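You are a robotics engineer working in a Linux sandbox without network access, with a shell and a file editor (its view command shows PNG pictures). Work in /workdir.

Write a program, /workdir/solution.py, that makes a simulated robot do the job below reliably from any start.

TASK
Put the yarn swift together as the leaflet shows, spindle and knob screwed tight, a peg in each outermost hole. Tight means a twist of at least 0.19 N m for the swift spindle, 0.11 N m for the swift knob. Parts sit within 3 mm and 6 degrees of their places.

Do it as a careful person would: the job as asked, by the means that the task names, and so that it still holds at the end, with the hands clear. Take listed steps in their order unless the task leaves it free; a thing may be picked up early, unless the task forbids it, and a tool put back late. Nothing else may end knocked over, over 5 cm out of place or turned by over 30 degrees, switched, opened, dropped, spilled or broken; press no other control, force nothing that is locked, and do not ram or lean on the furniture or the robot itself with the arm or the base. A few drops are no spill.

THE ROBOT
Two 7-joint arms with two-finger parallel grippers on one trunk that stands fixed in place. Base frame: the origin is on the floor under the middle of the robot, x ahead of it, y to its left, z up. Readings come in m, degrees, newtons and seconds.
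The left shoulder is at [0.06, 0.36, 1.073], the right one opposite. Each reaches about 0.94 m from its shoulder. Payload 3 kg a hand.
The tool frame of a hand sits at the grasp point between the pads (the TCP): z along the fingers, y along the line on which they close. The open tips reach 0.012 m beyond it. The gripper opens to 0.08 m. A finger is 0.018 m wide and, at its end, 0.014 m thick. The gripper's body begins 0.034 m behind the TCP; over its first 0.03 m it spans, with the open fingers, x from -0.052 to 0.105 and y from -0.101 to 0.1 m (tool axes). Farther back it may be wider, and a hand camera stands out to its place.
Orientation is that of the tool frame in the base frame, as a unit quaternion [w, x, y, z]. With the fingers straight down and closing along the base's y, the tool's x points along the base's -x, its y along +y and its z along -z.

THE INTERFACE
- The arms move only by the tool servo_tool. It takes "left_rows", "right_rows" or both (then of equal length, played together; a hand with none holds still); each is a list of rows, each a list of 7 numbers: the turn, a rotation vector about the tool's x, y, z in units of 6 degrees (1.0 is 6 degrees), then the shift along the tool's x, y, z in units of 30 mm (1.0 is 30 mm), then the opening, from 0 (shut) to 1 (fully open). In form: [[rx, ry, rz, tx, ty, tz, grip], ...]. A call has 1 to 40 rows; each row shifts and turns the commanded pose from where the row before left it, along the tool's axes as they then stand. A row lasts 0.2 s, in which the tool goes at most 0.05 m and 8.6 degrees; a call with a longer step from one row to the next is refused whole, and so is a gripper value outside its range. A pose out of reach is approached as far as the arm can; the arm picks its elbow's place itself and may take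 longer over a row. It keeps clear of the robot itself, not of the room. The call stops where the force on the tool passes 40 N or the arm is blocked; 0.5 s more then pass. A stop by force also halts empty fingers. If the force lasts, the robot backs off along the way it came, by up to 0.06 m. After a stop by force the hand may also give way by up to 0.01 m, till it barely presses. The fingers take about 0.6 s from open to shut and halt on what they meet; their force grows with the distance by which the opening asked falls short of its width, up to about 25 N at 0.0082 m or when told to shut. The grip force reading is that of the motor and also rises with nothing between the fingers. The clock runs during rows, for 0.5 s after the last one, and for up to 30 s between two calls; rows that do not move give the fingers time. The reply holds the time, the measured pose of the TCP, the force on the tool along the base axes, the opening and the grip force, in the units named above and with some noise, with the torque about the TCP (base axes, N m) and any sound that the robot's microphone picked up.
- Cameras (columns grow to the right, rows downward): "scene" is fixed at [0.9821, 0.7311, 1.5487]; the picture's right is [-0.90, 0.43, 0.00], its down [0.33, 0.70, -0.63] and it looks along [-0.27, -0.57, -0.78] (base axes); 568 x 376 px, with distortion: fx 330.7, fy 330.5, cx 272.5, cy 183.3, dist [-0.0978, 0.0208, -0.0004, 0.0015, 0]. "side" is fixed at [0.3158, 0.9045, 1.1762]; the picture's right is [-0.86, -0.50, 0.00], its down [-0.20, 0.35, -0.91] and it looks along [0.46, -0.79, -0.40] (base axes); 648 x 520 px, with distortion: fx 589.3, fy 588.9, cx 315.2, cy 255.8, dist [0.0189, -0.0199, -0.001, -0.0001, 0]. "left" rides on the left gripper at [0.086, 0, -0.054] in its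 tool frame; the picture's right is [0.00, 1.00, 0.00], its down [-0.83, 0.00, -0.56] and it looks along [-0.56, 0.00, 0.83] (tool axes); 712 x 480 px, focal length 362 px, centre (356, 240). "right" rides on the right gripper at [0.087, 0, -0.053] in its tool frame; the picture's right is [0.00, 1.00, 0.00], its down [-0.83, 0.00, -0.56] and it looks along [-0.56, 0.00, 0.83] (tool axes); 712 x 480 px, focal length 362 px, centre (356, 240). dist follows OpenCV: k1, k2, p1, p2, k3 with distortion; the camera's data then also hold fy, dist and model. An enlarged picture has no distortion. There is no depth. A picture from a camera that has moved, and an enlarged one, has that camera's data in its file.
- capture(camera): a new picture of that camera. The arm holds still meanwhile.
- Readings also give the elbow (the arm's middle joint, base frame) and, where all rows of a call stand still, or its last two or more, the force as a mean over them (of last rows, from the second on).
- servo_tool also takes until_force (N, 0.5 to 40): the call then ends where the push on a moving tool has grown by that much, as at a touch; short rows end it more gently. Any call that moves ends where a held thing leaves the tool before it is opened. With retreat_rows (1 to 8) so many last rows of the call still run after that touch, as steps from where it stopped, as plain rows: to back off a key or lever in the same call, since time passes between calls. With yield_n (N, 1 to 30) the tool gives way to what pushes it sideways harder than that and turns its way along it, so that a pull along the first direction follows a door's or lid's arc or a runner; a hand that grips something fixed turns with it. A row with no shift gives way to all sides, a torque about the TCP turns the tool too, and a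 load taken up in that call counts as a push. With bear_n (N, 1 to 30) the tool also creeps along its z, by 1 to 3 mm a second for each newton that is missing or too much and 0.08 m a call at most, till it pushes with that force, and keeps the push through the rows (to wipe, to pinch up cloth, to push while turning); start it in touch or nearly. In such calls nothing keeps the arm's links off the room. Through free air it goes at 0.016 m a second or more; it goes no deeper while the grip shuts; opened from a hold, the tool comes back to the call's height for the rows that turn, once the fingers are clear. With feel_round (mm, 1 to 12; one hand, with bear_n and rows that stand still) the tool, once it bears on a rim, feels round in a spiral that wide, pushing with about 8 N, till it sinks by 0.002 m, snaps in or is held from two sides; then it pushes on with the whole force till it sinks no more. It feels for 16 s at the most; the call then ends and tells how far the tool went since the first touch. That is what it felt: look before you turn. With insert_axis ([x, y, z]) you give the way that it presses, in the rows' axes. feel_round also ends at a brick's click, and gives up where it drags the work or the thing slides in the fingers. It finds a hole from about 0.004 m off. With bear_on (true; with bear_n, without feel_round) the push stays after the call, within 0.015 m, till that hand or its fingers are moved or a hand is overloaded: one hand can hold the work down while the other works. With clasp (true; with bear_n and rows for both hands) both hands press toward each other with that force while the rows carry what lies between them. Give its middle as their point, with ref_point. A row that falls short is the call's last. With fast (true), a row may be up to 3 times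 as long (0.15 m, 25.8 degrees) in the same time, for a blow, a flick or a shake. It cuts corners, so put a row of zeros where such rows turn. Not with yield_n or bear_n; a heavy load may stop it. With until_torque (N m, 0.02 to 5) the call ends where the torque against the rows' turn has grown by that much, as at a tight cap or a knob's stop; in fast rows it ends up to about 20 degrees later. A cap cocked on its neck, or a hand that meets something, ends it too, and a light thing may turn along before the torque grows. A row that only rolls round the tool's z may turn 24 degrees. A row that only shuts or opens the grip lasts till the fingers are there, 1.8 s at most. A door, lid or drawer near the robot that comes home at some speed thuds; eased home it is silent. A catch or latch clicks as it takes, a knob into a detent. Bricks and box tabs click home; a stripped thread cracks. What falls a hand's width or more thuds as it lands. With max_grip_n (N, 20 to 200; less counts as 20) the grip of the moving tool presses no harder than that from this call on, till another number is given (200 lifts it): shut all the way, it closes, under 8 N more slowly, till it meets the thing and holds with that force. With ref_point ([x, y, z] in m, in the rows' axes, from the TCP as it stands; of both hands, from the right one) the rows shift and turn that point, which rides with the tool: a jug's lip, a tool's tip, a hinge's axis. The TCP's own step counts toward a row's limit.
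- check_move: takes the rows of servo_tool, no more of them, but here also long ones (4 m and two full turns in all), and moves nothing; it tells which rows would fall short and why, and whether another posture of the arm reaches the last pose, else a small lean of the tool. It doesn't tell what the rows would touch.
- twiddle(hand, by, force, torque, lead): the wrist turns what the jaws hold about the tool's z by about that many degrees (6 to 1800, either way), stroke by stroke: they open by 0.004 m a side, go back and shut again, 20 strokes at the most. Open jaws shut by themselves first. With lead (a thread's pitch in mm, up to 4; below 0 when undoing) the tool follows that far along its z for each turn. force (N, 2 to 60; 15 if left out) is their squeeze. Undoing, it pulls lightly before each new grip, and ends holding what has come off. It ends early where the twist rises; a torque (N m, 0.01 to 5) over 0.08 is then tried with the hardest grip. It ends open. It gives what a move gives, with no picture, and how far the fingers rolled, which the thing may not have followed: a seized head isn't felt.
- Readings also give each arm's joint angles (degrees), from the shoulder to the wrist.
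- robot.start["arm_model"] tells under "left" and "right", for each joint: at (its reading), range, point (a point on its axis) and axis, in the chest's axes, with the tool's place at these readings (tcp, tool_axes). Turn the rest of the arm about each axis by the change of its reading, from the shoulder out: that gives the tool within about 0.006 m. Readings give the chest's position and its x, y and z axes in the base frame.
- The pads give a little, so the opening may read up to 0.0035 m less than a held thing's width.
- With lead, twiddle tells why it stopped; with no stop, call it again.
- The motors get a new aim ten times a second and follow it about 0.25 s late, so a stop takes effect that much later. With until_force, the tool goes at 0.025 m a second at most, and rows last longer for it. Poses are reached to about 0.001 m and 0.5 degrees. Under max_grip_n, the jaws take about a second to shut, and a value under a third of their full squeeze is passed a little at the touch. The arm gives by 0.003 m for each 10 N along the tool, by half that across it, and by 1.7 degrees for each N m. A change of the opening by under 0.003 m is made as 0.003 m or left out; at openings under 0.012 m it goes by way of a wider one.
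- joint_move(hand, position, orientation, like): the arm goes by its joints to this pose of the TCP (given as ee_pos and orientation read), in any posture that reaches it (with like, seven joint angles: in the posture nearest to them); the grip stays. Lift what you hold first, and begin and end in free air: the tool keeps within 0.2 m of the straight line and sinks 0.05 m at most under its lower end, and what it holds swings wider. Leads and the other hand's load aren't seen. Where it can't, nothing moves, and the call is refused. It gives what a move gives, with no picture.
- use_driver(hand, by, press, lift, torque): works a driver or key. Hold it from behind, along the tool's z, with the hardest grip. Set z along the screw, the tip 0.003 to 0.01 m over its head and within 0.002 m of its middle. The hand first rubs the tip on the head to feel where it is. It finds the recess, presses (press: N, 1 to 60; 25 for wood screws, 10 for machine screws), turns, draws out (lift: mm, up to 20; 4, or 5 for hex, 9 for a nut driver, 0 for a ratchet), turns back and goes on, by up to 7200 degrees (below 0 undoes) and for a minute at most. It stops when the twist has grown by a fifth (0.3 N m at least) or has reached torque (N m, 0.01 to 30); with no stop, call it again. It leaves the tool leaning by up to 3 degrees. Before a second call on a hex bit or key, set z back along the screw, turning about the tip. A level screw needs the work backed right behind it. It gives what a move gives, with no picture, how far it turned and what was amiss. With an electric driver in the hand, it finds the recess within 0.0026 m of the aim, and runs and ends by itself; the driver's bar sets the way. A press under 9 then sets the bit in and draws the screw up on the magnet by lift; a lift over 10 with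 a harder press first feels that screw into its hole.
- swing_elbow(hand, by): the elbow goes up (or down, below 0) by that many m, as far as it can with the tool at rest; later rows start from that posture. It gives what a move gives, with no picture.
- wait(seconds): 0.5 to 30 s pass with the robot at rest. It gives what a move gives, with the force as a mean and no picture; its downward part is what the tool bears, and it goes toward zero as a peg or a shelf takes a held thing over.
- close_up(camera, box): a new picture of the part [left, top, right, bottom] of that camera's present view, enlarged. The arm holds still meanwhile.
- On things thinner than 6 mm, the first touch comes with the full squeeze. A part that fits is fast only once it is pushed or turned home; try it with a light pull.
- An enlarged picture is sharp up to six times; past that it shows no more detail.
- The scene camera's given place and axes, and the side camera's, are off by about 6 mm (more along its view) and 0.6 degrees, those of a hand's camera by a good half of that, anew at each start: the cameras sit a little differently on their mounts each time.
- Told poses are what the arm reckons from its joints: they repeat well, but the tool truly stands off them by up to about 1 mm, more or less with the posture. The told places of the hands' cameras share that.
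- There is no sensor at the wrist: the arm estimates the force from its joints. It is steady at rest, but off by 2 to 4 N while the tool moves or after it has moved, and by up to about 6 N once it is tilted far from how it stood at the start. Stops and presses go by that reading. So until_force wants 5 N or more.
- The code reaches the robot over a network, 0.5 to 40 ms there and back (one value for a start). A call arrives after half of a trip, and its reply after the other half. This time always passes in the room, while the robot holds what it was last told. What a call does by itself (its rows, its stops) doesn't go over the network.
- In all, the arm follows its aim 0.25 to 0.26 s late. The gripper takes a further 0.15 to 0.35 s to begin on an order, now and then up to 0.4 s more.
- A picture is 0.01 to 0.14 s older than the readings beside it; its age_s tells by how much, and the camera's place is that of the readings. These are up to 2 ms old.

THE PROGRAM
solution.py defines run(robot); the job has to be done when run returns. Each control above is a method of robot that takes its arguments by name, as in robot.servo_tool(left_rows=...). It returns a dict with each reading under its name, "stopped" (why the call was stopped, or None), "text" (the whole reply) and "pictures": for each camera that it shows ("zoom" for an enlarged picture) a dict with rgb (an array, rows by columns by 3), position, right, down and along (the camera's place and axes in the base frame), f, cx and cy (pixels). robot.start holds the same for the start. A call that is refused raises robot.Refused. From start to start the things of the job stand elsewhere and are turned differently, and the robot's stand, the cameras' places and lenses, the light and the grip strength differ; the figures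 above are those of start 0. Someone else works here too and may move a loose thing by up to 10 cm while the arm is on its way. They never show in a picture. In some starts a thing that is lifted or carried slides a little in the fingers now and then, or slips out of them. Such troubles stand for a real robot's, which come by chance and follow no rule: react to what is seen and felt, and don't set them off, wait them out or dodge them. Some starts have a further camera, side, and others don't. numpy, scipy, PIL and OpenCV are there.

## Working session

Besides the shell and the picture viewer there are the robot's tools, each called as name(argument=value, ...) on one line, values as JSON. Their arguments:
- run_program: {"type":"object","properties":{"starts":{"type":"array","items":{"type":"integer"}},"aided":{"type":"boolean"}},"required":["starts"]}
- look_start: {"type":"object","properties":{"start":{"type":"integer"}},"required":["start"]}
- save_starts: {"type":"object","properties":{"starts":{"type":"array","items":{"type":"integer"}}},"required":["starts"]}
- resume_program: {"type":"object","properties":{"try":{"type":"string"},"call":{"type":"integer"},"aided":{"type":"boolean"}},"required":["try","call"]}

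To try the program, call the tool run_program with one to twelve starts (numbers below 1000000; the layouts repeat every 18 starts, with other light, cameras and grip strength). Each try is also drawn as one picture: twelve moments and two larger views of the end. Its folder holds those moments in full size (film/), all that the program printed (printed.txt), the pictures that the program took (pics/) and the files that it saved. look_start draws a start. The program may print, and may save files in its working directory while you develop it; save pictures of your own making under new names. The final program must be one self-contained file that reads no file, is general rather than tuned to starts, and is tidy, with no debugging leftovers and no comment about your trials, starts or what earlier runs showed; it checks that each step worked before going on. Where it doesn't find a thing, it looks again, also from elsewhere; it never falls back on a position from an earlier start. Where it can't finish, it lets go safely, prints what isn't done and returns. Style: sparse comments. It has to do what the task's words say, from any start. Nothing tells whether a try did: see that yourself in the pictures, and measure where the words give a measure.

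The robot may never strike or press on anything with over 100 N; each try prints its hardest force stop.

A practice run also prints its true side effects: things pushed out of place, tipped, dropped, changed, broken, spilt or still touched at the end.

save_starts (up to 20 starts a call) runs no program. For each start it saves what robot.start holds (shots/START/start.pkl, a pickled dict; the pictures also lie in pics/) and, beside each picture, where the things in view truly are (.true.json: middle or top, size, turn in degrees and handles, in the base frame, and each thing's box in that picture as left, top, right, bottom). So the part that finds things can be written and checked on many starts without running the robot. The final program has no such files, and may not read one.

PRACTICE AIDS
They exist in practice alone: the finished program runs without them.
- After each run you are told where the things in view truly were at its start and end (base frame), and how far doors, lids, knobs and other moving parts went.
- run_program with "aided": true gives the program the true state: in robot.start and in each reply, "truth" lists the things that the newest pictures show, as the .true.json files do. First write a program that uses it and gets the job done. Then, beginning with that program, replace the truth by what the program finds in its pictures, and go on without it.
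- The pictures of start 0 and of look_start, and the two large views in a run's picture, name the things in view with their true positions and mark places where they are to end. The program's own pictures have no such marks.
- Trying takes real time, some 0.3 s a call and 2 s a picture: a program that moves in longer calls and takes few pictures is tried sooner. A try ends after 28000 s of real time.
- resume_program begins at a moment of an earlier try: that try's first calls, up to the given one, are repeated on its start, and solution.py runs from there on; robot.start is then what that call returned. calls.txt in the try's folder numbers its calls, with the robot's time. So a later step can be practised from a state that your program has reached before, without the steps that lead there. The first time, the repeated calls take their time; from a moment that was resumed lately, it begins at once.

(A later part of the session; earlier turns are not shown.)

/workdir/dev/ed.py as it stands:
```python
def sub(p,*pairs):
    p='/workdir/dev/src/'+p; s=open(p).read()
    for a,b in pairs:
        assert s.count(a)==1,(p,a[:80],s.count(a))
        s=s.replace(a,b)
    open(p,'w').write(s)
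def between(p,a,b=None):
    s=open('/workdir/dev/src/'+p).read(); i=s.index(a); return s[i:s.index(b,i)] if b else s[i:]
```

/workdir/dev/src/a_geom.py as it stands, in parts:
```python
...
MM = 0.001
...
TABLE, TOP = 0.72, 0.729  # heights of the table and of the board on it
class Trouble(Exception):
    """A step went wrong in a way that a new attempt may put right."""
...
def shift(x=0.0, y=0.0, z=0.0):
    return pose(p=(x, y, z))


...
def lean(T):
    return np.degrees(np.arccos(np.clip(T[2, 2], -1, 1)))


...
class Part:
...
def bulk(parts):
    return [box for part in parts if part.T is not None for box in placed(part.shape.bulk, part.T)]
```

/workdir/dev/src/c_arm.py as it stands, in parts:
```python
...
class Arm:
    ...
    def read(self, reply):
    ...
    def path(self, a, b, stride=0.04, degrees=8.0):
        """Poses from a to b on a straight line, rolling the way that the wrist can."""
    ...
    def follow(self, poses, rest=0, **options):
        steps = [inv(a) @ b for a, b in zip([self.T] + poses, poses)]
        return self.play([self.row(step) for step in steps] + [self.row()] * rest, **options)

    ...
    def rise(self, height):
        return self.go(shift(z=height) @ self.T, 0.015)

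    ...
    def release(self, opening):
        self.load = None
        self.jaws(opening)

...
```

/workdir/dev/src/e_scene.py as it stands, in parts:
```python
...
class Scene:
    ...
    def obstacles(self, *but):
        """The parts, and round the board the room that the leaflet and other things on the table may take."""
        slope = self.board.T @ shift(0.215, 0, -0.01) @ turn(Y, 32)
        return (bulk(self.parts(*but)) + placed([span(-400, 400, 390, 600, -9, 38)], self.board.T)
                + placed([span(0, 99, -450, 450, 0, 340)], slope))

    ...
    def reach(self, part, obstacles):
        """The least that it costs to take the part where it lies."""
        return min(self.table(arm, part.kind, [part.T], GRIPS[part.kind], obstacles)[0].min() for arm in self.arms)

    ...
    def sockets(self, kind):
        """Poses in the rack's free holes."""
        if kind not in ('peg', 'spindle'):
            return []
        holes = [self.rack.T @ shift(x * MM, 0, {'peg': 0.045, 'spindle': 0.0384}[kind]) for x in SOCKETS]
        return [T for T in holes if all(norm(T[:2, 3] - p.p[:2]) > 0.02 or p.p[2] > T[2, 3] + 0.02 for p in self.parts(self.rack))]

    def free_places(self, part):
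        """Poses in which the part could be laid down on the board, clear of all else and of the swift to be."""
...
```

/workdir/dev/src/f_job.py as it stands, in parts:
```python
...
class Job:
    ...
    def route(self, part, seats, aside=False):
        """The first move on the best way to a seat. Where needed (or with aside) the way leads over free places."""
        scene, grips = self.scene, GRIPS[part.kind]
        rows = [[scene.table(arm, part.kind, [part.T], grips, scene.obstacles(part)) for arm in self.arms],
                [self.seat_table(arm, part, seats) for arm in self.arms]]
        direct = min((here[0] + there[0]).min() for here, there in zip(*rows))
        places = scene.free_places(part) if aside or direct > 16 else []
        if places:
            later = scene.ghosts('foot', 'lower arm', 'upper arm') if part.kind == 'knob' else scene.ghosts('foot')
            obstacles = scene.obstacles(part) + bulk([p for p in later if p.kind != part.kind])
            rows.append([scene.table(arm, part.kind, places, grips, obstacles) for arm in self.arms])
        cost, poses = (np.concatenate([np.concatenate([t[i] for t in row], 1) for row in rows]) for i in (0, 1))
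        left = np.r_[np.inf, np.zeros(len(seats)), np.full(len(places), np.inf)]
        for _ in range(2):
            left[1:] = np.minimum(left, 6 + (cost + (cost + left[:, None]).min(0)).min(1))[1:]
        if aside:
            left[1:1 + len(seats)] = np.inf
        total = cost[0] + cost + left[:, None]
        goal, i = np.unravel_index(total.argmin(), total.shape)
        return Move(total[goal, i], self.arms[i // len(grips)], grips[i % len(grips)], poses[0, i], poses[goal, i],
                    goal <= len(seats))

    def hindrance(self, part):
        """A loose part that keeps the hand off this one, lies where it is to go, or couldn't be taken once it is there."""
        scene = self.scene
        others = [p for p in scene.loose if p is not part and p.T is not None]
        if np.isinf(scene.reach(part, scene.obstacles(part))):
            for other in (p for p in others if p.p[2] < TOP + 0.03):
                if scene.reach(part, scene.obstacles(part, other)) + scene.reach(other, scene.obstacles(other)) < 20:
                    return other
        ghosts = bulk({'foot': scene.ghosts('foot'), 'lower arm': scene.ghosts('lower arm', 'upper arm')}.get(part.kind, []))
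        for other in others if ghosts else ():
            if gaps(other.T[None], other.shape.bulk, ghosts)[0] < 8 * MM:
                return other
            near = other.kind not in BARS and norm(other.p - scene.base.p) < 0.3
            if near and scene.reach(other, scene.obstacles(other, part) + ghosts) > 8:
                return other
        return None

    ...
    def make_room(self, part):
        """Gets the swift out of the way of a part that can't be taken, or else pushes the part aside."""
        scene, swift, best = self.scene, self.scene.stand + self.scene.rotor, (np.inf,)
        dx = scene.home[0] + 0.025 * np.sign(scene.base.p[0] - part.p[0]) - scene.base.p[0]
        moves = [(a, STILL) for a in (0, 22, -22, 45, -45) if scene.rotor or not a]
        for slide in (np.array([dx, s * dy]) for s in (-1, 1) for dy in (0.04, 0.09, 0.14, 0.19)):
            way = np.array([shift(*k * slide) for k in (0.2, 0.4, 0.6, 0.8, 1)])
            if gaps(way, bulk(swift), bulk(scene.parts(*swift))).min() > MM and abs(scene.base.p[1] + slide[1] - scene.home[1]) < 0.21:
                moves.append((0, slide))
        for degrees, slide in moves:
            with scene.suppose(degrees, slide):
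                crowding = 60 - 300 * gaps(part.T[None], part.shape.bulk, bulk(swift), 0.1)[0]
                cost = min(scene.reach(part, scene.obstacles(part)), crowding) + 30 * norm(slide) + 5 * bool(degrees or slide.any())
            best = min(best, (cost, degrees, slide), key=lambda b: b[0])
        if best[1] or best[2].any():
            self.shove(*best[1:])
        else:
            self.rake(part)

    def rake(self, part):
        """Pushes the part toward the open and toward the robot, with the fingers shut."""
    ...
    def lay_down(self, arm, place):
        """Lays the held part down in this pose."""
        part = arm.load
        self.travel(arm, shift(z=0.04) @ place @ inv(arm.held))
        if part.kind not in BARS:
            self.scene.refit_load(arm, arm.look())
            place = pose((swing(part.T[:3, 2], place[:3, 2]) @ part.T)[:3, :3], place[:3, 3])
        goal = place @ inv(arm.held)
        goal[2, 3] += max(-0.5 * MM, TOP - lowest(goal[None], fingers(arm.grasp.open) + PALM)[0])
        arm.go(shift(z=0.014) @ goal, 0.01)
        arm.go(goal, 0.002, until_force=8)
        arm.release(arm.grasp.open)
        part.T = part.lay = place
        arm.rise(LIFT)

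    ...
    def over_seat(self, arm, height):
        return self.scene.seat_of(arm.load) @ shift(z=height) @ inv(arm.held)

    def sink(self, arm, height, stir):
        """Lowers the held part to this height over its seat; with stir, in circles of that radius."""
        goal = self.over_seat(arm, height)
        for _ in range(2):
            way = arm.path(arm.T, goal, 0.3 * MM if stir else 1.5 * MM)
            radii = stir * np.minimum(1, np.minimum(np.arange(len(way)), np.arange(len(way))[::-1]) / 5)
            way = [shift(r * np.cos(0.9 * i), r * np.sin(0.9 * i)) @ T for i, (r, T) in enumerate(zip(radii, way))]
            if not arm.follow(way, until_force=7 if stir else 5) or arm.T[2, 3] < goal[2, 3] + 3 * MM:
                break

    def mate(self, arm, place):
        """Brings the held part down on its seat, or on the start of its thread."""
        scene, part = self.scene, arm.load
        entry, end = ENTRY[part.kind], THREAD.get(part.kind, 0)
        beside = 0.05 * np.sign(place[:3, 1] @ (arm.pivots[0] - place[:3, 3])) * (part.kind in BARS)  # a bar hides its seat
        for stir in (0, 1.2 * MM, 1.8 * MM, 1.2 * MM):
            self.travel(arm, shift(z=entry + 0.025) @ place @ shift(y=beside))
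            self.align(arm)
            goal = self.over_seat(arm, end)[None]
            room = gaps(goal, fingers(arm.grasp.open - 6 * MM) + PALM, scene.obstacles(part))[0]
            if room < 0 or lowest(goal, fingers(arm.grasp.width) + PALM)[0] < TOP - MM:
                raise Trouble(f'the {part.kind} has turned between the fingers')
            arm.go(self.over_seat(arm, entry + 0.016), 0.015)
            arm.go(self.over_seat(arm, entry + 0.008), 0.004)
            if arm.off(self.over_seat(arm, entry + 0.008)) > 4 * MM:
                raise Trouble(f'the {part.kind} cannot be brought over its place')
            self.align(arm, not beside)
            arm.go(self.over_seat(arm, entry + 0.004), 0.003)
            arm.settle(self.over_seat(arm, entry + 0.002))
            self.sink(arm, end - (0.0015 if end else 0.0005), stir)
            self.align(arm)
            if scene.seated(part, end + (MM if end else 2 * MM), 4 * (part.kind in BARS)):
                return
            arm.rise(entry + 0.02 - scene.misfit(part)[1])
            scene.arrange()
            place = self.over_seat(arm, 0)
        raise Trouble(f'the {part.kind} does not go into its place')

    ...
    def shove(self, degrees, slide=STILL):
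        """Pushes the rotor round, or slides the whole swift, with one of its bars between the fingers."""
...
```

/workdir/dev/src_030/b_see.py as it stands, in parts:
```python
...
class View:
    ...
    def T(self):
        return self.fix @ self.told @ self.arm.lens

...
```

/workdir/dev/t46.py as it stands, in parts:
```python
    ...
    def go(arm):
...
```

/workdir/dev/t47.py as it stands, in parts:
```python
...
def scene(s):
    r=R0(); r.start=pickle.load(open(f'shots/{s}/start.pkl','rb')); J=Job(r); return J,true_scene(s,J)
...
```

```bash
cd /workdir; sed -n 262,272p dev/src/f_job.py; cat dev/t46.py; cat dev/wrap.py dev/lim.py dev/stress.py dev/ed.py; cat dev/t39.py; cat dev/off.py
```

```text
        self.travel(giver, move.place)
        self.check_load(giver, giver.look(carry(part.T, part.shape.corners)))
        spindle = self.meeting() @ inv(SHAFT.T)
        goal = pose((swing(part.T[:3, 2], spindle[:3, 2]) @ part.T)[:3, :3], spindle[:3, 3]) @ inv(giver.held)
        if gaps(goal[None], fingers(giver.grasp.open) + PALM, placed(fingers(0.03) + PALM, self.meeting()))[0] < MM:
            raise Trouble('the spindle has turned between the fingers')
        giver.settle(goal)
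        self.travel(taker, shift(y=0.08) @ self.meeting() @ shift(z=-0.07), 0.03, alone=False)
        goal = shift(*carry(part.T, SHAFT.T[:3, 3])) @ swing(spindle[:3, 2], part.T[:3, 2]) @ RECEIVE
        taker.go(goal @ shift(z=-0.05))
        for back in (0.01, 0):
import sys; args=sys.argv[1:]; sys.argv=sys.argv[:1]
exec(open('/workdir/dev/t10.py').read())
# a part slid by 4..10 cm: can it be routed?
kind=args[0].replace('_',' '); rng=np.random.default_rng(int(args[1])); N=int(args[2]); early=len(args)>3
for k in range(N):
    s=int(rng.integers(18)); r=R0(); r.start=pickle.load(open(f'shots/{s}/start.pkl','rb')); J=Job(r); sc=true_scene(s,J)
    while sc.loose[0].kind!=kind and not early: p=sc.loose[0]; p.T=sc.seats(p.kind)[0]; sc.add(p)
    part=[p for p in sc.loose if p.kind==kind][0]; T0=part.T
    if part.p[2]>0.755: continue
    for _ in range(500):
        d=rng.uniform(0.04,0.1)*turn(Z,rng.uniform(0,360))[:3,0]; part.T=shift(*d)@about(T0[:3,3],turn(Z,rng.normal(0,3)))@T0
        if overhang(sc.board,carry(part.T,part.shape.corners)).max()>(0.06 if kind in BARS else 0): continue
        if gaps(np.array([shift(*-k*d)@part.T for k in (0,0.2,0.4,0.6,0.8)]),part.shape.bulk,sc.obstacles(part)).min()>0.003: break
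    else: continue
    def tr(d,sl=STILL):
        global o; o+=f' SHOVE({d},{sl.round(2)})'; sc.displace(d,sl)
    def go(arm):
        def f(goal,*a,**k):
            global o; way=unit((goal-START[0])[:3,3]); o+=f' RAKE {arm.side[0]} dir{np.degrees(np.arctan2(way[1],way[0])):.0f} tilt{180-lean(goal):.0f} z{(lowest(goal[None],fingers(0))[0]-TOP)*1000:.0f}'
            for _ in range(16):
                x=np.cross(goal[:3,3]-part.p,way)[2]*(kind in BARS); rr=(part.shape.corners[:,0].max())**2/3
                step=0.003*rr/(rr+x*x); T=shift(*step*way)@about(part.p,turn(Z,np.degrees(step*x/rr)))@part.T
                for extra in (0,1,2,3,4):
                    T2=shift(*extra*0.001*way)@T
                    if gaps(T2[None],part.shape.bulk,sc.obstacles(part))[0]>0: part.T=T2; break
            o+=f' ->{part.p[:2].round(3)}h{heading(part.T):.0f}'
        return f
    START=[0]; J.travel=lambda *a,**k:None; J.descend=lambda arm,T:START.__setitem__(0,T)
    for arm in J.arms: arm.go=go(arm); arm.rise=lambda h:None
    J.shove=tr; o=f'{s} {part.p.round(3)} gap{gaps(part.T[None],part.shape.bulk,sc.obstacles(part),0.1)[0]*1000:.0f}:'; t0=time.time(); ok=False
    try:
        for n in range(7):
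            other=None if early else J.hindrance(part)
            if other:
                m=J.route(other,sc.seats(other.kind) or [other.T],True); o+=' CLEAR '+other.kind+' '+desc(m,other)
                if np.isinf(m.cost): J.make_room(other)
                else: other.T=m.place@inv(m.grip.T)
                continue
            m=J.route(part,sc.seats(kind),early)
            if np.isinf(m.cost): o+=f' reach {sc.reach(part,sc.obstacles(part)):.1f}'; J.make_room(part); continue
            o+=' | '+desc(m,part)
            if m.seat or early: ok=True; break
            part.T=m.place@inv(m.grip.T)
    except Trouble as e: o+=' !'+str(e)
    print('ok ' if ok else 'BAD',o,'%.0fs'%(time.time()-t0),flush=True)

# ======== development wrapper ========
import time as _time, pickle as _pickle, traceback as _tb, sys as _sys
np.set_printoptions(precision=1, suppress=True, linewidth=200)
_F = open('trace.txt', 'w')
def _log(*a): print(*a, file=_F, flush=True)
_NAMES = {'cross foot': 'foot', 'swift spindle': 'spindle', 'spacer ring': 'ring', 'swift knob': 'knob', 'swift base': 'base', 'yarn peg': 'peg'}
class Logged:
    def __init__(s, robot):
        s.r, s.start, s.Refused, s.n, s.t, s.truth, s.npic = robot, robot.start, robot.Refused, 0, 0, [], 0
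        s.rec = open('replies.pkl', 'wb'); _pickle.dump(robot.start, s.rec)
    def __getattr__(s, name):
        def call(**kw):
            r = getattr(s.r, name)(**kw); s.n += 1
            if r.get('truth'): s.truth = r['truth']
            slim = dict(r); slim['pictures'] = {k: {**p, 'rgb': cv2.imencode('.png', np.asarray(p['rgb'], np.uint8))[1]} for k, p in (r.get('pictures') or {}).items()}
            _pickle.dump((name, kw, slim), s.rec); s.rec.flush()
            o = f'   {s.n} {name[:7]}'; s.npic += len(slim['pictures'])
            for side in ('left', 'right'):
                if (side + '_rows' in kw or kw.get('hand') == side) and side + '_ee_pos' in r:
                    s.t = r['t']
                    o += f" {side[0].upper()}{len(kw.get(side + '_rows', []))} p{np.round(np.array(r[side + '_ee_pos']) * 1000, 1).tolist()} F{r[side + '_wrist_force']} M{r[side + '_moment']} w{r[side + '_grip_width'] * 1000:.1f}/{r[side + '_finger_force']} q{[round(v) for v in r[side + '_joint angles']]} t{r['t']}"
            o += ' ' + ' '.join(f'{k}={v}' for k, v in kw.items() if not k.endswith('_rows'))
            tail = [l for l in r['text'].split('\n') if not l.startswith(('t:', 'left_', 'right_', 'chest')) and 'stops so far' not in l and 'joints allow' not in l]
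            if name not in ('capture', 'close_up'): o += ' | ' + ' | '.join(tail)
            else: o += f' pic#{s.npic}'
            _log(o.replace(', ', ','))
            return r
        return call
_R = None
def _err(part):
    if part is None or part.T is None: return 'none'
    c = [np.array(t['centre']) for t in _R.truth if _NAMES.get(t['name'], t['name']) == part.kind]
    o = f'{part.kind}{part.p * 1000} h{heading(part.T):.1f} l{lean(part.T):.1f}'
    return o + (f' err{(part.p - min(c, key=lambda q: norm(q - part.p))) * 1000}' if c else '')
def _show(v):
    if isinstance(v, Part): return _err(v)
    if isinstance(v, Arm): return v.side + (f'<{_err(v.load)}>' if v.load else '')
    if isinstance(v, Move): return f"{v.arm.side} c{v.cost:.1f} grip{v.grip.T[:3, 3] * 1000} t{v.grip.tilt} roll{v.arm.angles(v.pick)[0]:.0f} seat={v.seat}"
    if isinstance(v, (float, np.floating)): return f'{v:.4g}'
    if isinstance(v, tuple): return '(' + ' '.join(map(_show, v)) + ')'
    if isinstance(v, Scene): return _err(v.base) + (f' spin{v.spin():.1f}' if v.base.T is not None else '')
    if isinstance(v, (str, int, bool)): return str(v)
    return ''
def _trace(owner, name, enter=False, extra=None):
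    f = getattr(owner, name) if owner else globals()[name]
    def g(*a, **k):
        t0 = _time.process_time()
        if enter: _log(f'>> {name} [{_R.n} t{_R.t}]', *map(_show, a))
        try: r = f(*a, **k)
        except Trouble as e:
            _log(f'!! {name}: {e}'); raise
        if not enter: _log(f'== {name}', *map(_show, a), '->', _show(r), extra(*a) if extra else '', f'cpu{_time.process_time() - t0:.1f}')
        return r
    if owner: setattr(owner, name, g)
    else: globals()[name] = g
for _n in ('survey', 'step', 'fetch', 'lay_down', 'put_back', 'hand_over', 'mate', 'screw', 'tighten', 'shove', 'rake', 'make_room', 'finish', 'let_go'):
    if hasattr(Job, _n): _trace(Job, _n, True)
for _n in ('route', 'gauge', 'hindrance', 'twist_on'): _trace(Job, _n)
for _n in ('refit', 'find'): _trace(Scene, _n)
_trace(Scene, 'refit_load', extra=lambda s, a, v: f'held{(a.held @ a.grasp.T)[:3, 3] * 1000}{Rotation.from_matrix((a.held @ a.grasp.T)[:3, :3]).as_rotvec(degrees=True)}')
_trace(None, 'calibrate')
def _in_survey():
    f = _sys._getframe(1)
    while f:
        if f.f_code.co_name in ('find_bar', 'find_small', 'find'): return True
        f = f.f_back
    return False
_locate = locate
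def locate(part, views, others, reach=6):
    r = _locate(part, views, others, reach)
    if not _in_survey(): _log('== locate', _err(part), f'{r:.2f}')
    return r
_S = open('snaps.pkl', 'wb'); _J = []
_vinit = View.__init__
def _vi(s, picture, arm):
    _vinit(s, picture, arm); s.no = _R.n
View.__init__ = _vi
_jinit = Job.__init__
def _ji(s, robot):
    _J.append(s); _jinit(s, robot)
Job.__init__ = _ji
def _snap(name, views, part=None, arm=None):
    sc = _J[0].scene; allp = [sc.board, sc.rack, *sc.stand, *sc.rotor, *sc.loose]
    _pickle.dump(dict(name=name, n=_R.n, truth=_R.truth, views=[(v.no, v.arm.side, v.arm.lens, v.arm.white, v.arm.mount, v.opening, v.fix) for v in views],
        parts=[(p.kind, p.T) for p in allp], ns=len(sc.stand), nr=len(sc.rotor), part=allp.index(part) if part in allp else None,
        arm=arm and (arm.side, arm.T, arm.held, arm.grasp and dict(arm.grasp.__dict__))), _S); _S.flush()
def _snapper(owner, name, pick):
    f = getattr(owner, name) if owner else globals()[name]
    def g(*a, **k):
        if not _in_survey(): _snap(name, *pick(*a))
        return f(*a, **k)
    if owner: setattr(owner, name, g)
    else: globals()[name] = g
_snapper(Scene, 'refit_load', lambda s, a, v, *r: (v, a.load, a))
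_snapper(Scene, 'refit', lambda s, v, *r: (v,))
_snapper(Scene, 'take_in', lambda s, v, *r: (v,))
_snapper(None, 'locate', lambda p, v, *r: (v, p))
_run = run
def run(robot):
    global _R
    _R = Logged(robot); t0 = _time.time()
    try: _run(_R)
    except Exception:
        _log(_tb.format_exc()); print(_tb.format_exc()[-900:])
    print(f'calls {_R.n} pics {_R.npic} sim {_R.t} real {_time.time() - t0:.0f} cpu {_time.process_time():.0f}')
_nt=[0]; _sv=Job.survey
def _survey(s):
    _nt[0]+=1
    if _nt[0]>10: raise RuntimeError('stop: too many troubles')
    return _sv(s)
Job.survey=_survey
import random as _random
_rng = _random.Random(); _doomed = {}; _seen = set()
_fetch = Job.fetch
def _f(s, part, *a):
    if not _seen: _rng.seed(int(abs(s.scene.base.p[0] * 1e7)))
    m = _fetch(s, part, *a)
    if id(part) not in _seen and _rng.random() < 0.7: _doomed[m.arm] = 1
    _seen.add(id(part))
    return m
Job.fetch = _f
_play = Arm.play
def _p(s, rows, **o):
    if s.load and _doomed.pop(s, 0):
        k = _rng.randrange(min(len(rows), 17 if _rng.random() < 0.7 else 40))
        rows = [list(r) for r in rows[:k + 4]] + [s.row() for _ in range(8)]
        for r in rows[k:k + 3]: r[6] = min(1, (s.grasp.width + 0.02) / 0.08)
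        _log(f'## drop {s.load.kind} at row {k}'); print('DROP', s.load.kind, k)
    return _play(s, rows, **o)
Arm.play = _p
_nt=[0]; _sv=Job.survey
def _survey(s):
    _nt[0]+=1
    if _nt[0]>24: raise RuntimeError('stop: too many troubles')
    return _sv(s)
Job.survey=_survey
def sub(p,*pairs):
    p='/workdir/dev/src/'+p; s=open(p).read()
    for a,b in pairs:
        assert s.count(a)==1,(p,a[:80],s.count(a))
        s=s.replace(a,b)
    open(p,'w').write(s)
def between(p,a,b=None):
    s=open('/workdir/dev/src/'+p).read(); i=s.index(a); return s[i:s.index(b,i)] if b else s[i:]
exec(open('/workdir/dev/off.py').read())
run,n,kind=sys.argv[1].split(':')
s=snap(run,int(n),'take_in'); sc=s.scene; sc.home=None
_fs=find_small
def find_small(k,*a):
    for score,T in _fs(k,*a):
        if k==kind: print('level',a[-1],'%.2f'%score,T[:3,3]*1000,'lean %.0f'%lean(T),'over %.3f'%overhang(sc.board,T[:3,3]))
        yield score,T
_fb=find_bar
def find_bar(k,*a):
    for score,T in _fb(k,*a):
        if k==kind: print('level',a[-1],'%.2f'%score,T[:3,3]*1000,'h %.0f lean %.0f'%(heading(T),lean(T)))
        yield score,T
for v in s.views: v.fix=np.eye(4)
sc.take_in(s.views)
print([ (t['name'],t['centre']) for t in s.d['truth'] if NAMES.get(t['name'])==kind])
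ims=[draw(v,sc.parts()) for v in s.views]
cv2.imwrite('view/s.png',np.vstack([np.hstack(ims[:2]),np.hstack(ims[2:])]))
import glob,json,pickle,sys,os
for f in sorted(glob.glob('/workdir/dev/src/[a-y]_*.py')): exec(compile(open(f).read(),f,'exec'))
np.set_printoptions(precision=3,suppress=True,linewidth=170)
NAMES={'cross foot':'foot','swift spindle':'spindle','spacer ring':'ring','lower arm':'lower arm','upper arm':'upper arm','swift knob':'knob','swift base':'base','yarn peg':'peg','swift board':'board'}
class FakeArm:
    def __init__(s,side): s.side=side; s.lens=np.eye(4); s.mount=MOUNT[side]; s.white=np.ones(3); s.T=np.eye(4); s.opening=0.08
def mount(pic,tool): return inv(tool)@pose(np.column_stack([pic[k] for k in('right','down','along')]),pic['position'])
def tool_of(r,side):
    q=r[side+'_orientation']; return pose(Rotation.from_quat([*q[1:],q[0]]).as_matrix(),r[side+'_ee_pos'])
_s=pickle.load(open('/workdir/shots/0/start.pkl','rb'))
MOUNT={k:mount(_s['pictures'][k],tool_of(_s,k)) for k in('left','right')}
def load_view(path,arm,opening=0.08):
    pic=json.load(open(path[:-4]+'.json')); pic['rgb']=cv2.imread(path)[...,::-1]
    arm.T=pose(np.column_stack([pic[k] for k in('right','down','along')]),pic['position'])@inv(MOUNT[arm.side]); arm.opening=opening
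    return View(pic,arm)
def true_parts(s):
    T={}
    for f in glob.glob(f'/workdir/shots/{s%18}/pics/*.true.json'):
        for t in json.load(open(f))['things']:
            if t['name'] in NAMES: T[(t['name'],tuple(t['centre']))]=t
    out=[]
    for (n,c),t in sorted(T.items()):
        k=NAMES[n]
        if k=='board': continue
        if k=='base': out+=[Part('board',flat(c[0],c[1],TOP)),Part('rack',flat(c[0],c[1]-0.33,TOP))]
        out.append(Part(k,flat(*c,t['yaw']))); out[-1].true=t
    return out
def draw(view,parts,others=(),scale=1,colour=(0,255,0)):
    im=np.ascontiguousarray(np.clip(view.rgb[...,::-1],0,255).astype(np.uint8)); im=cv2.resize(im,None,fx=scale,fy=scale,interpolation=cv2.INTER_CUBIC)
    for p in parts:
        if p.T is None: continue
        P,n=view.edges([p],list(parts)+list(others))
        if not len(P): continue
        gap,st=view.offsets(P,n,2)
        for (u,v),g,s_ in zip((view.project(P)[0]+0.5)*scale-0.5,gap,st):
            cv2.circle(im,(int(u*16),int(v*16)),12,colour if abs(g)<1.3 and s_>0.4 else (255,0,255),-1,cv2.LINE_AA,4)
    return im

def load_all(path):
    out=[]; f=open(path,'rb')
    while True:
        try: out.append(pickle.load(f))
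        except EOFError: return out
_RUNS={}
def snaps(run):
    if run not in _RUNS: _RUNS[run]=(load_all(f'/workdir/runs/{run}/replies.pkl'),load_all(f'/workdir/runs/{run}/snaps.pkl'))
    return _RUNS[run][1]
class Snap:
    def __init__(s,run,d):
        s.d=d; s.n=d['n']; s.name=d['name']; arms={k:FakeArm(k) for k in('left','right')}; s.views=[]
        for no,side,lens,white,mnt,opening,fix in d['views']:
            a=arms[side]; a.lens,a.white,a.mount,a.opening=lens,white,mnt,opening
            pic=dict(list(_RUNS[run][0][no][2]['pictures'].values())[0]); pic['rgb']=cv2.imdecode(pic['rgb'],1)
            s.views.append(View(pic,a)); s.views[-1].fix=fix
        s.scene=sc=Scene(tuple(arms.values())); P=[Part(k,T) for k,T in d['parts']]
        sc.board,sc.rack,sc.base=P[:3]; sc.stand=P[2:2+d['ns']]; sc.rotor=P[2+d['ns']:2+d['ns']+d['nr']]; sc.loose=P[2+d['ns']+d['nr']:]
        s.part=P[d['part']] if d['part'] is not None else None
        if d['arm']:
            side,T,held,g=d['arm']; s.arm=a=arms[side]; a.T,a.held,a.load=T,held,s.part; a.grasp=Grip(1,0,0,0); a.grasp.__dict__.update(g)
    def err(s,part):
        c=[np.array(t['centre']) for t in s.d['truth'] if NAMES.get(t['name'],t['name'])==part.kind]
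        return (part.p-min(c,key=lambda q:norm(q-part.p)))*1000 if c else np.full(3,np.nan)
def snap(run,n,name): return Snap(run,[d for d in snaps(run) if d['n']==n and d['name']==name][0])
```

```bash
cd /workdir; cp -r dev/src dev/src_031; cat > /tmp/e.py <<'EOF'
exec(open('/workdir/dev/ed.py').read())
sub('f_job.py',
("""        if np.isinf(scene.reach(part, scene.obstacles(part))):
            for other in (p for p in others if p.p[2] < TOP + 0.03):
                if scene.reach(part, scene.obstacles(part, other)) + scene.reach(other, scene.obstacles(other)) < 20:
                    return other
""",
"""        if np.isinf(scene.reach(part, scene.obstacles(part))):
            replanted, best = bulk([Part('peg', T) for T in scene.sockets('peg')]), (20, None)
            for other in (p for p in others if not stands(p.T) or p.kind == 'peg' and replanted):
                cost = scene.reach(part, scene.obstacles(part, other) + replanted * stands(other.T))
                best = min(best, (cost + scene.reach(other, scene.obstacles(other)), other), key=lambda b: b[0])
            if best[1]:
                return best[1]
"""),
("""        places = scene.free_places(part) if aside or direct > 16 else []
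""",
"""        places = scene.free_places(part) if aside or direct > 16 else []
        if aside and stands(part.T):
            places = scene.sockets(part.kind) or places
"""),
("""        arm.go(shift(z=0.014) @ goal, 0.01)
        arm.go(goal, 0.002, until_force=8)
        arm.release(arm.grasp.open)
""",
"""        arm.go(shift(z=0.015) @ goal, 0.01)
        if not stands(place):
            arm.go(goal, 0.002, until_force=8)
        elif not self.sink(arm, goal, 1.2 * MM):
            arm.shunned.append(goal)
            arm.rise(0.02)
            raise Trouble(f'the {part.kind} does not go into the rack')
        arm.release(arm.grasp.open)
"""),
(between('f_job.py',"    def sink(self","    def mate(self"),
'''    def sink(self, arm, goal, stir):
        """Lowers the hand to the goal; with stir, in circles of that radius. Returns whether it got there."""
        for _ in range(2):
            way = arm.path(arm.T, goal, 0.3 * MM if stir else 1.5 * MM)
            radii = stir * np.minimum(1, np.minimum(np.arange(len(way)), np.arange(len(way))[::-1]) / 5)
            way = [shift(r * np.cos(0.9 * i), r * np.sin(0.9 * i)) @ T for i, (r, T) in enumerate(zip(radii, way))]
            if not arm.follow(way, until_force=7 if stir else 5) or arm.T[2, 3] < goal[2, 3] + 3 * MM:
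                return True
        return False

'''),
("self.sink(arm, end - (0.0015 if end else 0.0005), stir)","self.sink(arm, self.over_seat(arm, end - (0.0015 if end else 0.0005)), stir)"),
("""        if best[1] or best[2].any():
            self.shove(*best[1:])
        else:
            self.rake(part)
""","""        if best[1] or best[2].any():
            self.shove(*best[1:])
        elif not stands(part.T):
            self.rake(part)
"""),
)
sub('b_see2.py',
("""def locate(part, views, others, reach=6):
""",'''def stands(T):
    """Whether this is the pose of a peg or the spindle on end."""
    return int(lean(T) < 20 and T[2, 3] > TOP + 0.034)


def locate(part, views, others, reach=6):
'''))
EOF
python3 /tmp/e.py; export OMP_NUM_THREADS=1; (timeout 550 python3 dev/t46.py foot 1 60 > /tmp/o1 2>&1 &  timeout 550 python3 dev/t46.py foot 2 60 > /tmp/o2 2>&1; wait); cat /tmp/o1 /tmp/o2 | grep -c '^ok'; cat /tmp/o1 /tmp/o2 | grep -E 'CLEAR|RAKE|BAD|Error' | cut -c1-330
```

```text
112
ok  8 [ 0.738 -0.074  0.74 ] gap11: CLEAR ring L c10.5 x-0 t0 r0 ASIDE[0.6  0.07] | L c4.5 x70 t12 r-193>-180 2s
ok  9 [ 0.804 -0.086  0.74 ] gap35: CLEAR peg R c10.0 x0 t0 r0 ASIDE[ 0.64 -0.16] | L c7.6 x50 t12 r-180>-180 2s
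ok  5 [ 0.817 -0.051  0.74 ] gap24: CLEAR peg R c10.0 x0 t0 r-0 ASIDE[ 0.64 -0.16] CLEAR ring L c10.5 x-0 t0 r0 ASIDE[0.65 0.07] | L c4.2 x50 t12 r-180>-180 3s
ok  2 [ 0.841 -0.097  0.74 ] gap4: CLEAR peg R c10.0 x0 t0 r0 ASIDE[ 0.64 -0.16] CLEAR ring L c10.0 x-0 t0 r-0 ASIDE[0.6  0.27] | R c7.0 x50 t25 r181>180 3s
ok  8 [ 0.638 -0.1    0.74 ] gap11: CLEAR ring L c10.5 x-0 t0 r0 ASIDE[0.6  0.07] | L c3.4 x50 t0 r-185>-0 2s
BAD 0 [ 0.821 -0.114  0.74 ] gap3: reach inf !neither hand can get to the work 6s
ok  10 [ 0.66  -0.072  0.74 ] gap47: CLEAR ring L c10.5 x-0 t0 r0 ASIDE[0.65 0.07] | L c3.0 x50 t0 r-181>0 1s
ok  3 [ 0.803 -0.088  0.74 ] gap29: CLEAR peg R c10.0 x0 t0 r0 ASIDE[ 0.64 -0.16] CLEAR ring L c10.5 x-0 t0 r0 ASIDE[0.65 0.07] | L c7.9 x50 t12 r-177>-180 4s
ok  13 [ 0.807 -0.081  0.74 ] gap33: CLEAR peg R c10.0 x0 t0 r0 ASIDE[ 0.64 -0.16] | L c6.5 x50 t12 r-179>-180 3s
ok  5 [ 0.824 -0.089  0.74 ] gap19: CLEAR peg R c10.0 x0 t0 r-0 ASIDE[ 0.64 -0.16] CLEAR ring L c10.5 x-0 t0 r0 ASIDE[0.65 0.07] | R c9.1 x37 t25 r178>180 3s
ok  8 [ 0.716 -0.081  0.74 ] gap28: CLEAR ring L c10.5 x-0 t0 r0 ASIDE[0.6  0.07] | L c3.6 x50 t12 r-186>-180 2s
ok  10 [ 0.752 -0.014  0.74 ] gap20: CLEAR ring L c10.5 x-0 t0 r0 ASIDE[0.65 0.27] | L c3.0 x50 t0 r-181>0 1s
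ok  3 [ 0.692 -0.062  0.74 ] gap19: CLEAR ring L c10.5 x-0 t0 r0 ASIDE[0.65 0.07] | L c3.0 x50 t0 r-180>0 2s
ok  3 [ 0.813 -0.069  0.74 ] gap23: CLEAR peg R c10.0 x0 t0 r0 ASIDE[ 0.64 -0.16] CLEAR ring L c10.5 x-0 t0 r0 ASIDE[0.65 0.07] | L c5.8 x50 t12 r-183>-180 4s
ok  14 [ 0.799 -0.087  0.74 ] gap34: CLEAR peg R c10.0 x0 t0 r0 ASIDE[ 0.64 -0.16] | R c11.9 x-36 t0 r0 ASIDE[0.65 0.13] | L c3.0 x50 t0 r-90>0 4s
ok  1 [ 0.795 -0.097  0.74 ] gap11: CLEAR ring L c10.5 x-0 t0 r-0 ASIDE[0.65 0.07] | L c31.1 x-110 t-25 r-7 ASIDE[ 0.64 -0.08] | R c15.4 x71 t34 r180>180 2s
BAD 2 [ 0.829 -0.103  0.74 ] gap12: CLEAR ring L c10.0 x-0 t0 r-0 ASIDE[0.6  0.27] reach inf !neither hand can get to the work 8s
ok  6 [ 0.828 -0.093  0.74 ] gap15: CLEAR peg R c10.0 x0 t0 r0 ASIDE[ 0.64 -0.16] | R c6.8 x50 t25 r183>180 2s
ok  3 [ 0.797 -0.063  0.74 ] gap19: CLEAR ring L c10.5 x-0 t0 r0 ASIDE[0.65 0.07] | L c24.0 x-111 t-34 r-1 ASIDE[ 0.59 -0.08] | L c3.6 x50 t12 r-180>-180 3s
ok  10 [ 0.756 -0.075  0.74 ] gap40: CLEAR ring L c10.5 x-0 t0 r0 ASIDE[0.65 0.07] | R c12.9 x70 t34 r177>180 1s
ok  5 [ 0.794 -0.056  0.74 ] gap41: CLEAR ring L c10.5 x-0 t0 r0 ASIDE[0.65 0.07] | L c23.0 x-111 t-34 r-1 ASIDE[ 0.69 -0.03] | L c3.5 x50 t12 r-180>-180 2s
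ok  6 [ 0.72  -0.113  0.74 ] gap6: reach inf RAKE r dir1 tilt0 z4 ->[ 0.768 -0.112]h1 reach inf RAKE l dir91 tilt15 z18 ->[ 0.767 -0.088]h-15 | R c7.8 x70 t25 r165>180 13s
BAD 4 [ 0.803 -0.107  0.74 ] gap15: reach inf !neither hand can get to the work 6s
BAD 12 [0.913 0.026 0.74 ] gap36: reach inf !neither hand can get to the work 2s
ok  5 [ 0.802 -0.031  0.74 ] gap37: CLEAR ring L c10.5 x-0 t0 r0 ASIDE[0.6  0.07] | L c3.8 x50 t12 r-185>-180 1s
ok  8 [ 0.651 -0.105  0.74 ] gap13: CLEAR ring L c10.5 x-0 t0 r0 ASIDE[0.6  0.07] | L c4.0 x70 t0 r-182>-180 2s
ok  8 [ 0.712 -0.091  0.74 ] gap17: CLEAR ring L c10.5 x-0 t0 r0 ASIDE[0.6  0.07] | L c3.6 x50 t12 r-186>-180 2s
ok  2 [ 0.775 -0.115  0.74 ] gap3: CLEAR ring L c10.0 x-0 t0 r-0 ASIDE[0.6  0.27] reach inf RAKE l dir92 tilt30 z18 ->[ 0.774 -0.089]h-15 | L c22.6 x-110 t0 r-15 ASIDE[0.86 0.33] | L c7.7 x70 t12 r90>-180 11s
ok  15 [0.799 0.003 0.74 ] gap40: CLEAR peg R c10.0 x0 t0 r0 ASIDE[ 0.64 -0.11] | L c3.2 x50 t0 r-178>0 2s
ok  16 [ 0.744 -0.067  0.74 ] gap22: CLEAR knob L c8.6 x-0 t0 r-75 ASIDE[0.6  0.32] CLEAR ring L c10.5 x-0 t0 r0 ASIDE[0.65 0.07] | L c24.3 x-111 t-34 r-4 ASIDE[ 0.69 -0.03] | L c3.5 x50 t12 r-180>-180 5s
BAD 2 [ 0.819 -0.107  0.74 ] gap3: CLEAR ring L c10.0 x-0 t0 r-0 ASIDE[0.6  0.27] reach inf !neither hand can get to the work 8s
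ok  15 [ 0.832 -0.036  0.74 ] gap11: CLEAR peg R c10.0 x0 t0 r0 ASIDE[ 0.64 -0.11] | L c4.4 x50 t12 r-185>-180 2s
ok  14 [ 0.808 -0.065  0.74 ] gap10: CLEAR peg R c10.0 x0 t0 r0 ASIDE[ 0.64 -0.16] | L c8.6 x36 t12 r-181>-180 3s
ok  7 [ 0.774 -0.109  0.74 ] gap8: reach inf RAKE r dir88 tilt30 z18 ->[ 0.775 -0.08 ]h161 | R c7.2 x70 t25 r161>180 8s
ok  10 [ 0.64  -0.046  0.74 ] gap25: CLEAR ring L c10.5 x-0 t0 r0 ASIDE[0.65 0.07] | L c6.3 x36 t0 r-186>-0 1s
ok  1 [ 0.707 -0.072  0.74 ] gap22: CLEAR ring L c10.5 x-0 t0 r-0 ASIDE[0.65 0.07] | L c3.5 x50 t12 r-186>-180 2s
ok  12 [0.842 0.041 0.74 ] gap47: reach inf SHOVE(0,[-0.03  0.04]) CLEAR ring L c10.5 x-0 t0 r0 ASIDE[0.6  0.07] reach inf RAKE l dir178 tilt30 z4 ->[0.812 0.042]h106 | L c12.8 x-36 t0 r-74>0 8s
ok  1 [ 0.798 -0.046  0.74 ] gap4: CLEAR ring L c10.5 x-0 t0 r-0 ASIDE[0.65 0.07] reach 4.3 RAKE l dir-87 tilt15 z4 ->[ 0.799 -0.066]h22 CLEAR peg R c10.0 x0 t0 r0 ASIDE[ 0.64 -0.16] | R c7.3 x70 t12 r202>180 7s
ok  9 [ 0.817 -0.087  0.74 ] gap19: CLEAR peg R c10.0 x0 t0 r0 ASIDE[ 0.64 -0.16] | R c7.2 x70 t12 r187>180 2s
ok  12 [0.849 0.043 0.74 ] gap54: reach inf SHOVE(0,[-0.03  0.04]) CLEAR ring L c10.5 x-0 t0 r0 ASIDE[0.6  0.07] reach inf RAKE l dir177 tilt30 z4 ->[0.829 0.044]h106 | L c10.7 x50 t25 r106>-180 7s
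ok  1 [ 0.842 -0.07   0.74 ] gap3: CLEAR peg R c10.0 x0 t0 r0 ASIDE[ 0.64 -0.16] CLEAR ring L c10.5 x-0 t0 r-0 ASIDE[0.65 0.07] | R c6.9 x50 t25 r178>180 3s
ok  0 [ 0.774 -0.113  0.74 ] gap8: reach inf RAKE r dir91 tilt30 z18 ->[ 0.774 -0.086]h-16 | R c9.2 x70 t34 r164>180 8s
ok  13 [ 0.711 -0.115  0.74 ] gap5: reach inf RAKE l dir89 tilt15 z18 ->[ 0.711 -0.102]h-9 | L c4.6 x70 t0 r-189>-180 9s
ok  7 [ 0.805 -0.09   0.74 ] gap21: CLEAR peg R c10.0 x0 t0 r0 ASIDE[ 0.64 -0.16] | R c11.9 x-36 t0 r-6 ASIDE[0.6  0.03] | L c3.0 x50 t0 r-90>-0 4s
ok  3 [ 0.695 -0.056  0.74 ] gap12: CLEAR ring L c10.5 x-0 t0 r0 ASIDE[0.65 0.07] | L c3.5 x50 t12 r-178>-180 2s
ok  2 [ 0.827 -0.095  0.74 ] gap16: CLEAR peg R c10.0 x0 t0 r0 ASIDE[ 0.64 -0.16] CLEAR ring L c10.0 x-0 t0 r-0 ASIDE[0.6  0.27] | R c6.6 x70 t12 r179>180 4s
ok  1 [ 0.802 -0.056  0.74 ] gap11: CLEAR peg R c10.0 x0 t0 r0 ASIDE[ 0.64 -0.16] CLEAR ring L c10.5 x-0 t0 r-0 ASIDE[0.65 0.07] | L c6.4 x70 t12 r-183>-180 3s
ok  13 [ 0.837 -0.055  0.74 ] gap8: CLEAR peg R c10.0 x0 t0 r0 ASIDE[ 0.64 -0.16] | R c4.9 x50 t25 r178>180 2s
ok  5 [ 0.811 -0.073  0.74 ] gap30: CLEAR peg R c10.0 x0 t0 r-0 ASIDE[ 0.64 -0.16] CLEAR ring L c10.5 x-0 t0 r0 ASIDE[0.65 0.07] | L c5.4 x50 t12 r-181>-180 3s
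ok  4 [ 0.831 -0.082  0.74 ] gap12: CLEAR peg R c10.0 x0 t0 r-0 ASIDE[ 0.64 -0.16] | R c7.1 x50 t25 r176>180 3s
ok  3 [ 0.701 -0.086  0.74 ] gap31: CLEAR ring L c10.5 x-0 t0 r0 ASIDE[0.65 0.07] | L c4.3 x50 t12 r-177>-180 2s
ok  3 [ 0.669 -0.053  0.74 ] gap12: CLEAR ring L c10.5 x-0 t0 r0 ASIDE[0.65 0.07] | L c4.5 x36 t0 r-181>0 2s
ok  8 [ 0.735 -0.104  0.74 ] gap11: CLEAR ring L c10.5 x-0 t0 r0 ASIDE[0.6  0.07] | L c10.1 x70 t12 r-183>-180 2s
ok  14 [ 0.807 -0.073  0.74 ] gap22: CLEAR peg R c10.0 x0 t0 r0 ASIDE[ 0.64 -0.16] | L c5.2 x50 t12 r-178>-180 3s
ok  6 [ 0.827 -0.078  0.74 ] gap10: CLEAR peg R c10.0 x0 t0 r0 ASIDE[ 0.64 -0.16] | R c9.1 x37 t25 r176>180 3s
BAD 3 [ 0.795 -0.065  0.74 ] gap23: CLEAR peg R c10.1 x0 t0 r-0 ASIDE[ 0.64 -0.16] CLEAR ring L c10.5 x-0 t0 r0 ASIDE[0.65 0.07] reach 2.3 RAKE r dir-89 tilt15 z4 ->[ 0.796 -0.113]h1 reach inf !neither hand can get to the work 14s
ok  3 [ 0.669 -0.042  0.74 ] gap5: CLEAR ring L c10.5 x-0 t0 r0 ASIDE[0.65 0.07] | L c4.9 x36 t0 r-186>0 2s
ok  4 [ 0.736 -0.114  0.74 ] gap5: reach inf RAKE l dir89 tilt15 z18 ->[ 0.737 -0.08 ]h-19 | L c5.3 x50 t12 r-199>-180 10s
ok  14 [ 0.729 -0.111  0.74 ] gap9: reach inf RAKE r dir89 tilt30 z18 ->[ 0.73  -0.063]h-1 | L c6.3 x70 t12 r-181>-180 10s
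ok  15 [ 0.797 -0.023  0.74 ] gap27: CLEAR peg R c10.0 x0 t0 r0 ASIDE[ 0.64 -0.11] | L c3.7 x50 t0 r-181>0 2s
ok  1 [ 0.8   -0.101  0.74 ] gap18: CLEAR peg R c10.1 x0 t0 r0 ASIDE[ 0.64 -0.16] CLEAR ring L c10.5 x-0 t0 r-0 ASIDE[0.65 0.07] reach 5.1 RAKE r dir91 tilt30 z18 ->[ 0.799 -0.071]h-16 | L c23.3 x-110 t-12 r-16 ASIDE[0.86 0.33] | L c7.7 x70 t12 r90>-180 8s
ok  16 [ 0.634 -0.073  0.74 ] gap36: CLEAR ring L c9.4 x-0 t0 r0 ASIDE[0.6  0.32] | L c3.0 x50 t0 r-183>0 2s
BAD 4 [ 0.825 -0.109  0.74 ] gap8: reach inf !neither hand can get to the work 5s
ok  15 [ 0.829 -0.024  0.74 ] gap14: CLEAR peg R c10.0 x0 t0 r0 ASIDE[ 0.64 -0.11] | L c4.3 x50 t12 r-180>-180 2s
ok  2 [ 0.835 -0.091  0.74 ] gap9: CLEAR peg R c10.0 x0 t0 r0 ASIDE[ 0.64 -0.16] CLEAR ring L c10.0 x-0 t0 r-0 ASIDE[0.6  0.27] | R c6.3 x70 t12 r182>180 4s
ok  2 [ 0.792 -0.092  0.74 ] gap27: CLEAR ring L c10.0 x-0 t0 r-0 ASIDE[0.6  0.27] | L c35.3 x111 t34 r-182 ASIDE[ 0.64 -0.08] | R c15.4 x71 t34 r180>180 3s
ok  16 [ 0.748 -0.073  0.74 ] gap17: CLEAR knob L c8.6 x-0 t0 r-75 ASIDE[0.6  0.32] CLEAR ring L c10.5 x-0 t0 r0 ASIDE[0.65 0.07] | L c20.4 x-110 t-25 r-9 ASIDE[ 0.7  -0.03] | L c3.5 x50 t12 r-180>-180 5s
BAD 12 [ 0.879 -0.007  0.74 ] gap4: reach inf !neither hand can get to the work 2s
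ok  6 [ 0.8   -0.098  0.74 ] gap16: CLEAR peg R c10.1 x0 t0 r-0 ASIDE[ 0.64 -0.16] | R c13.6 x36 t-12 r4 ASIDE[0.66 0.15] | L c3.0 x50 t0 r-90>0 4s
ok  2 [ 0.827 -0.08   0.74 ] gap16: CLEAR peg R c10.0 x0 t0 r0 ASIDE[ 0.64 -0.16] CLEAR ring L c10.0 x-0 t0 r-0 ASIDE[0.6  0.27] | R c6.8 x50 t25 r179>180 4s
ok  3 [ 0.71  -0.096  0.74 ] gap12: CLEAR ring L c10.5 x-0 t0 r0 ASIDE[0.65 0.07] | L c20.8 x-37 t-34 r7 ASIDE[ 0.67 -0.08] | L c3.6 x50 t12 r-180>-180 3s
ok  3 [ 0.716 -0.112  0.74 ] gap6: CLEAR ring L c10.5 x-0 t0 r0 ASIDE[0.65 0.07] reach inf RAKE l dir92 tilt15 z18 ->[ 0.715 -0.087]h-16 | L c3.4 x50 t0 r-196>0 13s
ok  5 [ 0.789 -0.054  0.74 ] gap37: CLEAR ring L c10.5 x-0 t0 r0 ASIDE[0.65 0.07] | L c19.8 x-110 t-25 r-0 ASIDE[ 0.7  -0.03] | L c3.5 x50 t12 r-180>-180 2s
ok  16 [ 0.636 -0.048  0.74 ] gap9: CLEAR ring L c9.4 x-0 t0 r0 ASIDE[0.6  0.32] | L c3.0 x50 t0 r-189>0 2s
ok  1 [ 0.716 -0.056  0.74 ] gap14: CLEAR ring L c10.5 x-0 t0 r-0 ASIDE[0.65 0.07] | L c4.0 x70 t0 r-182>-180 2s
```

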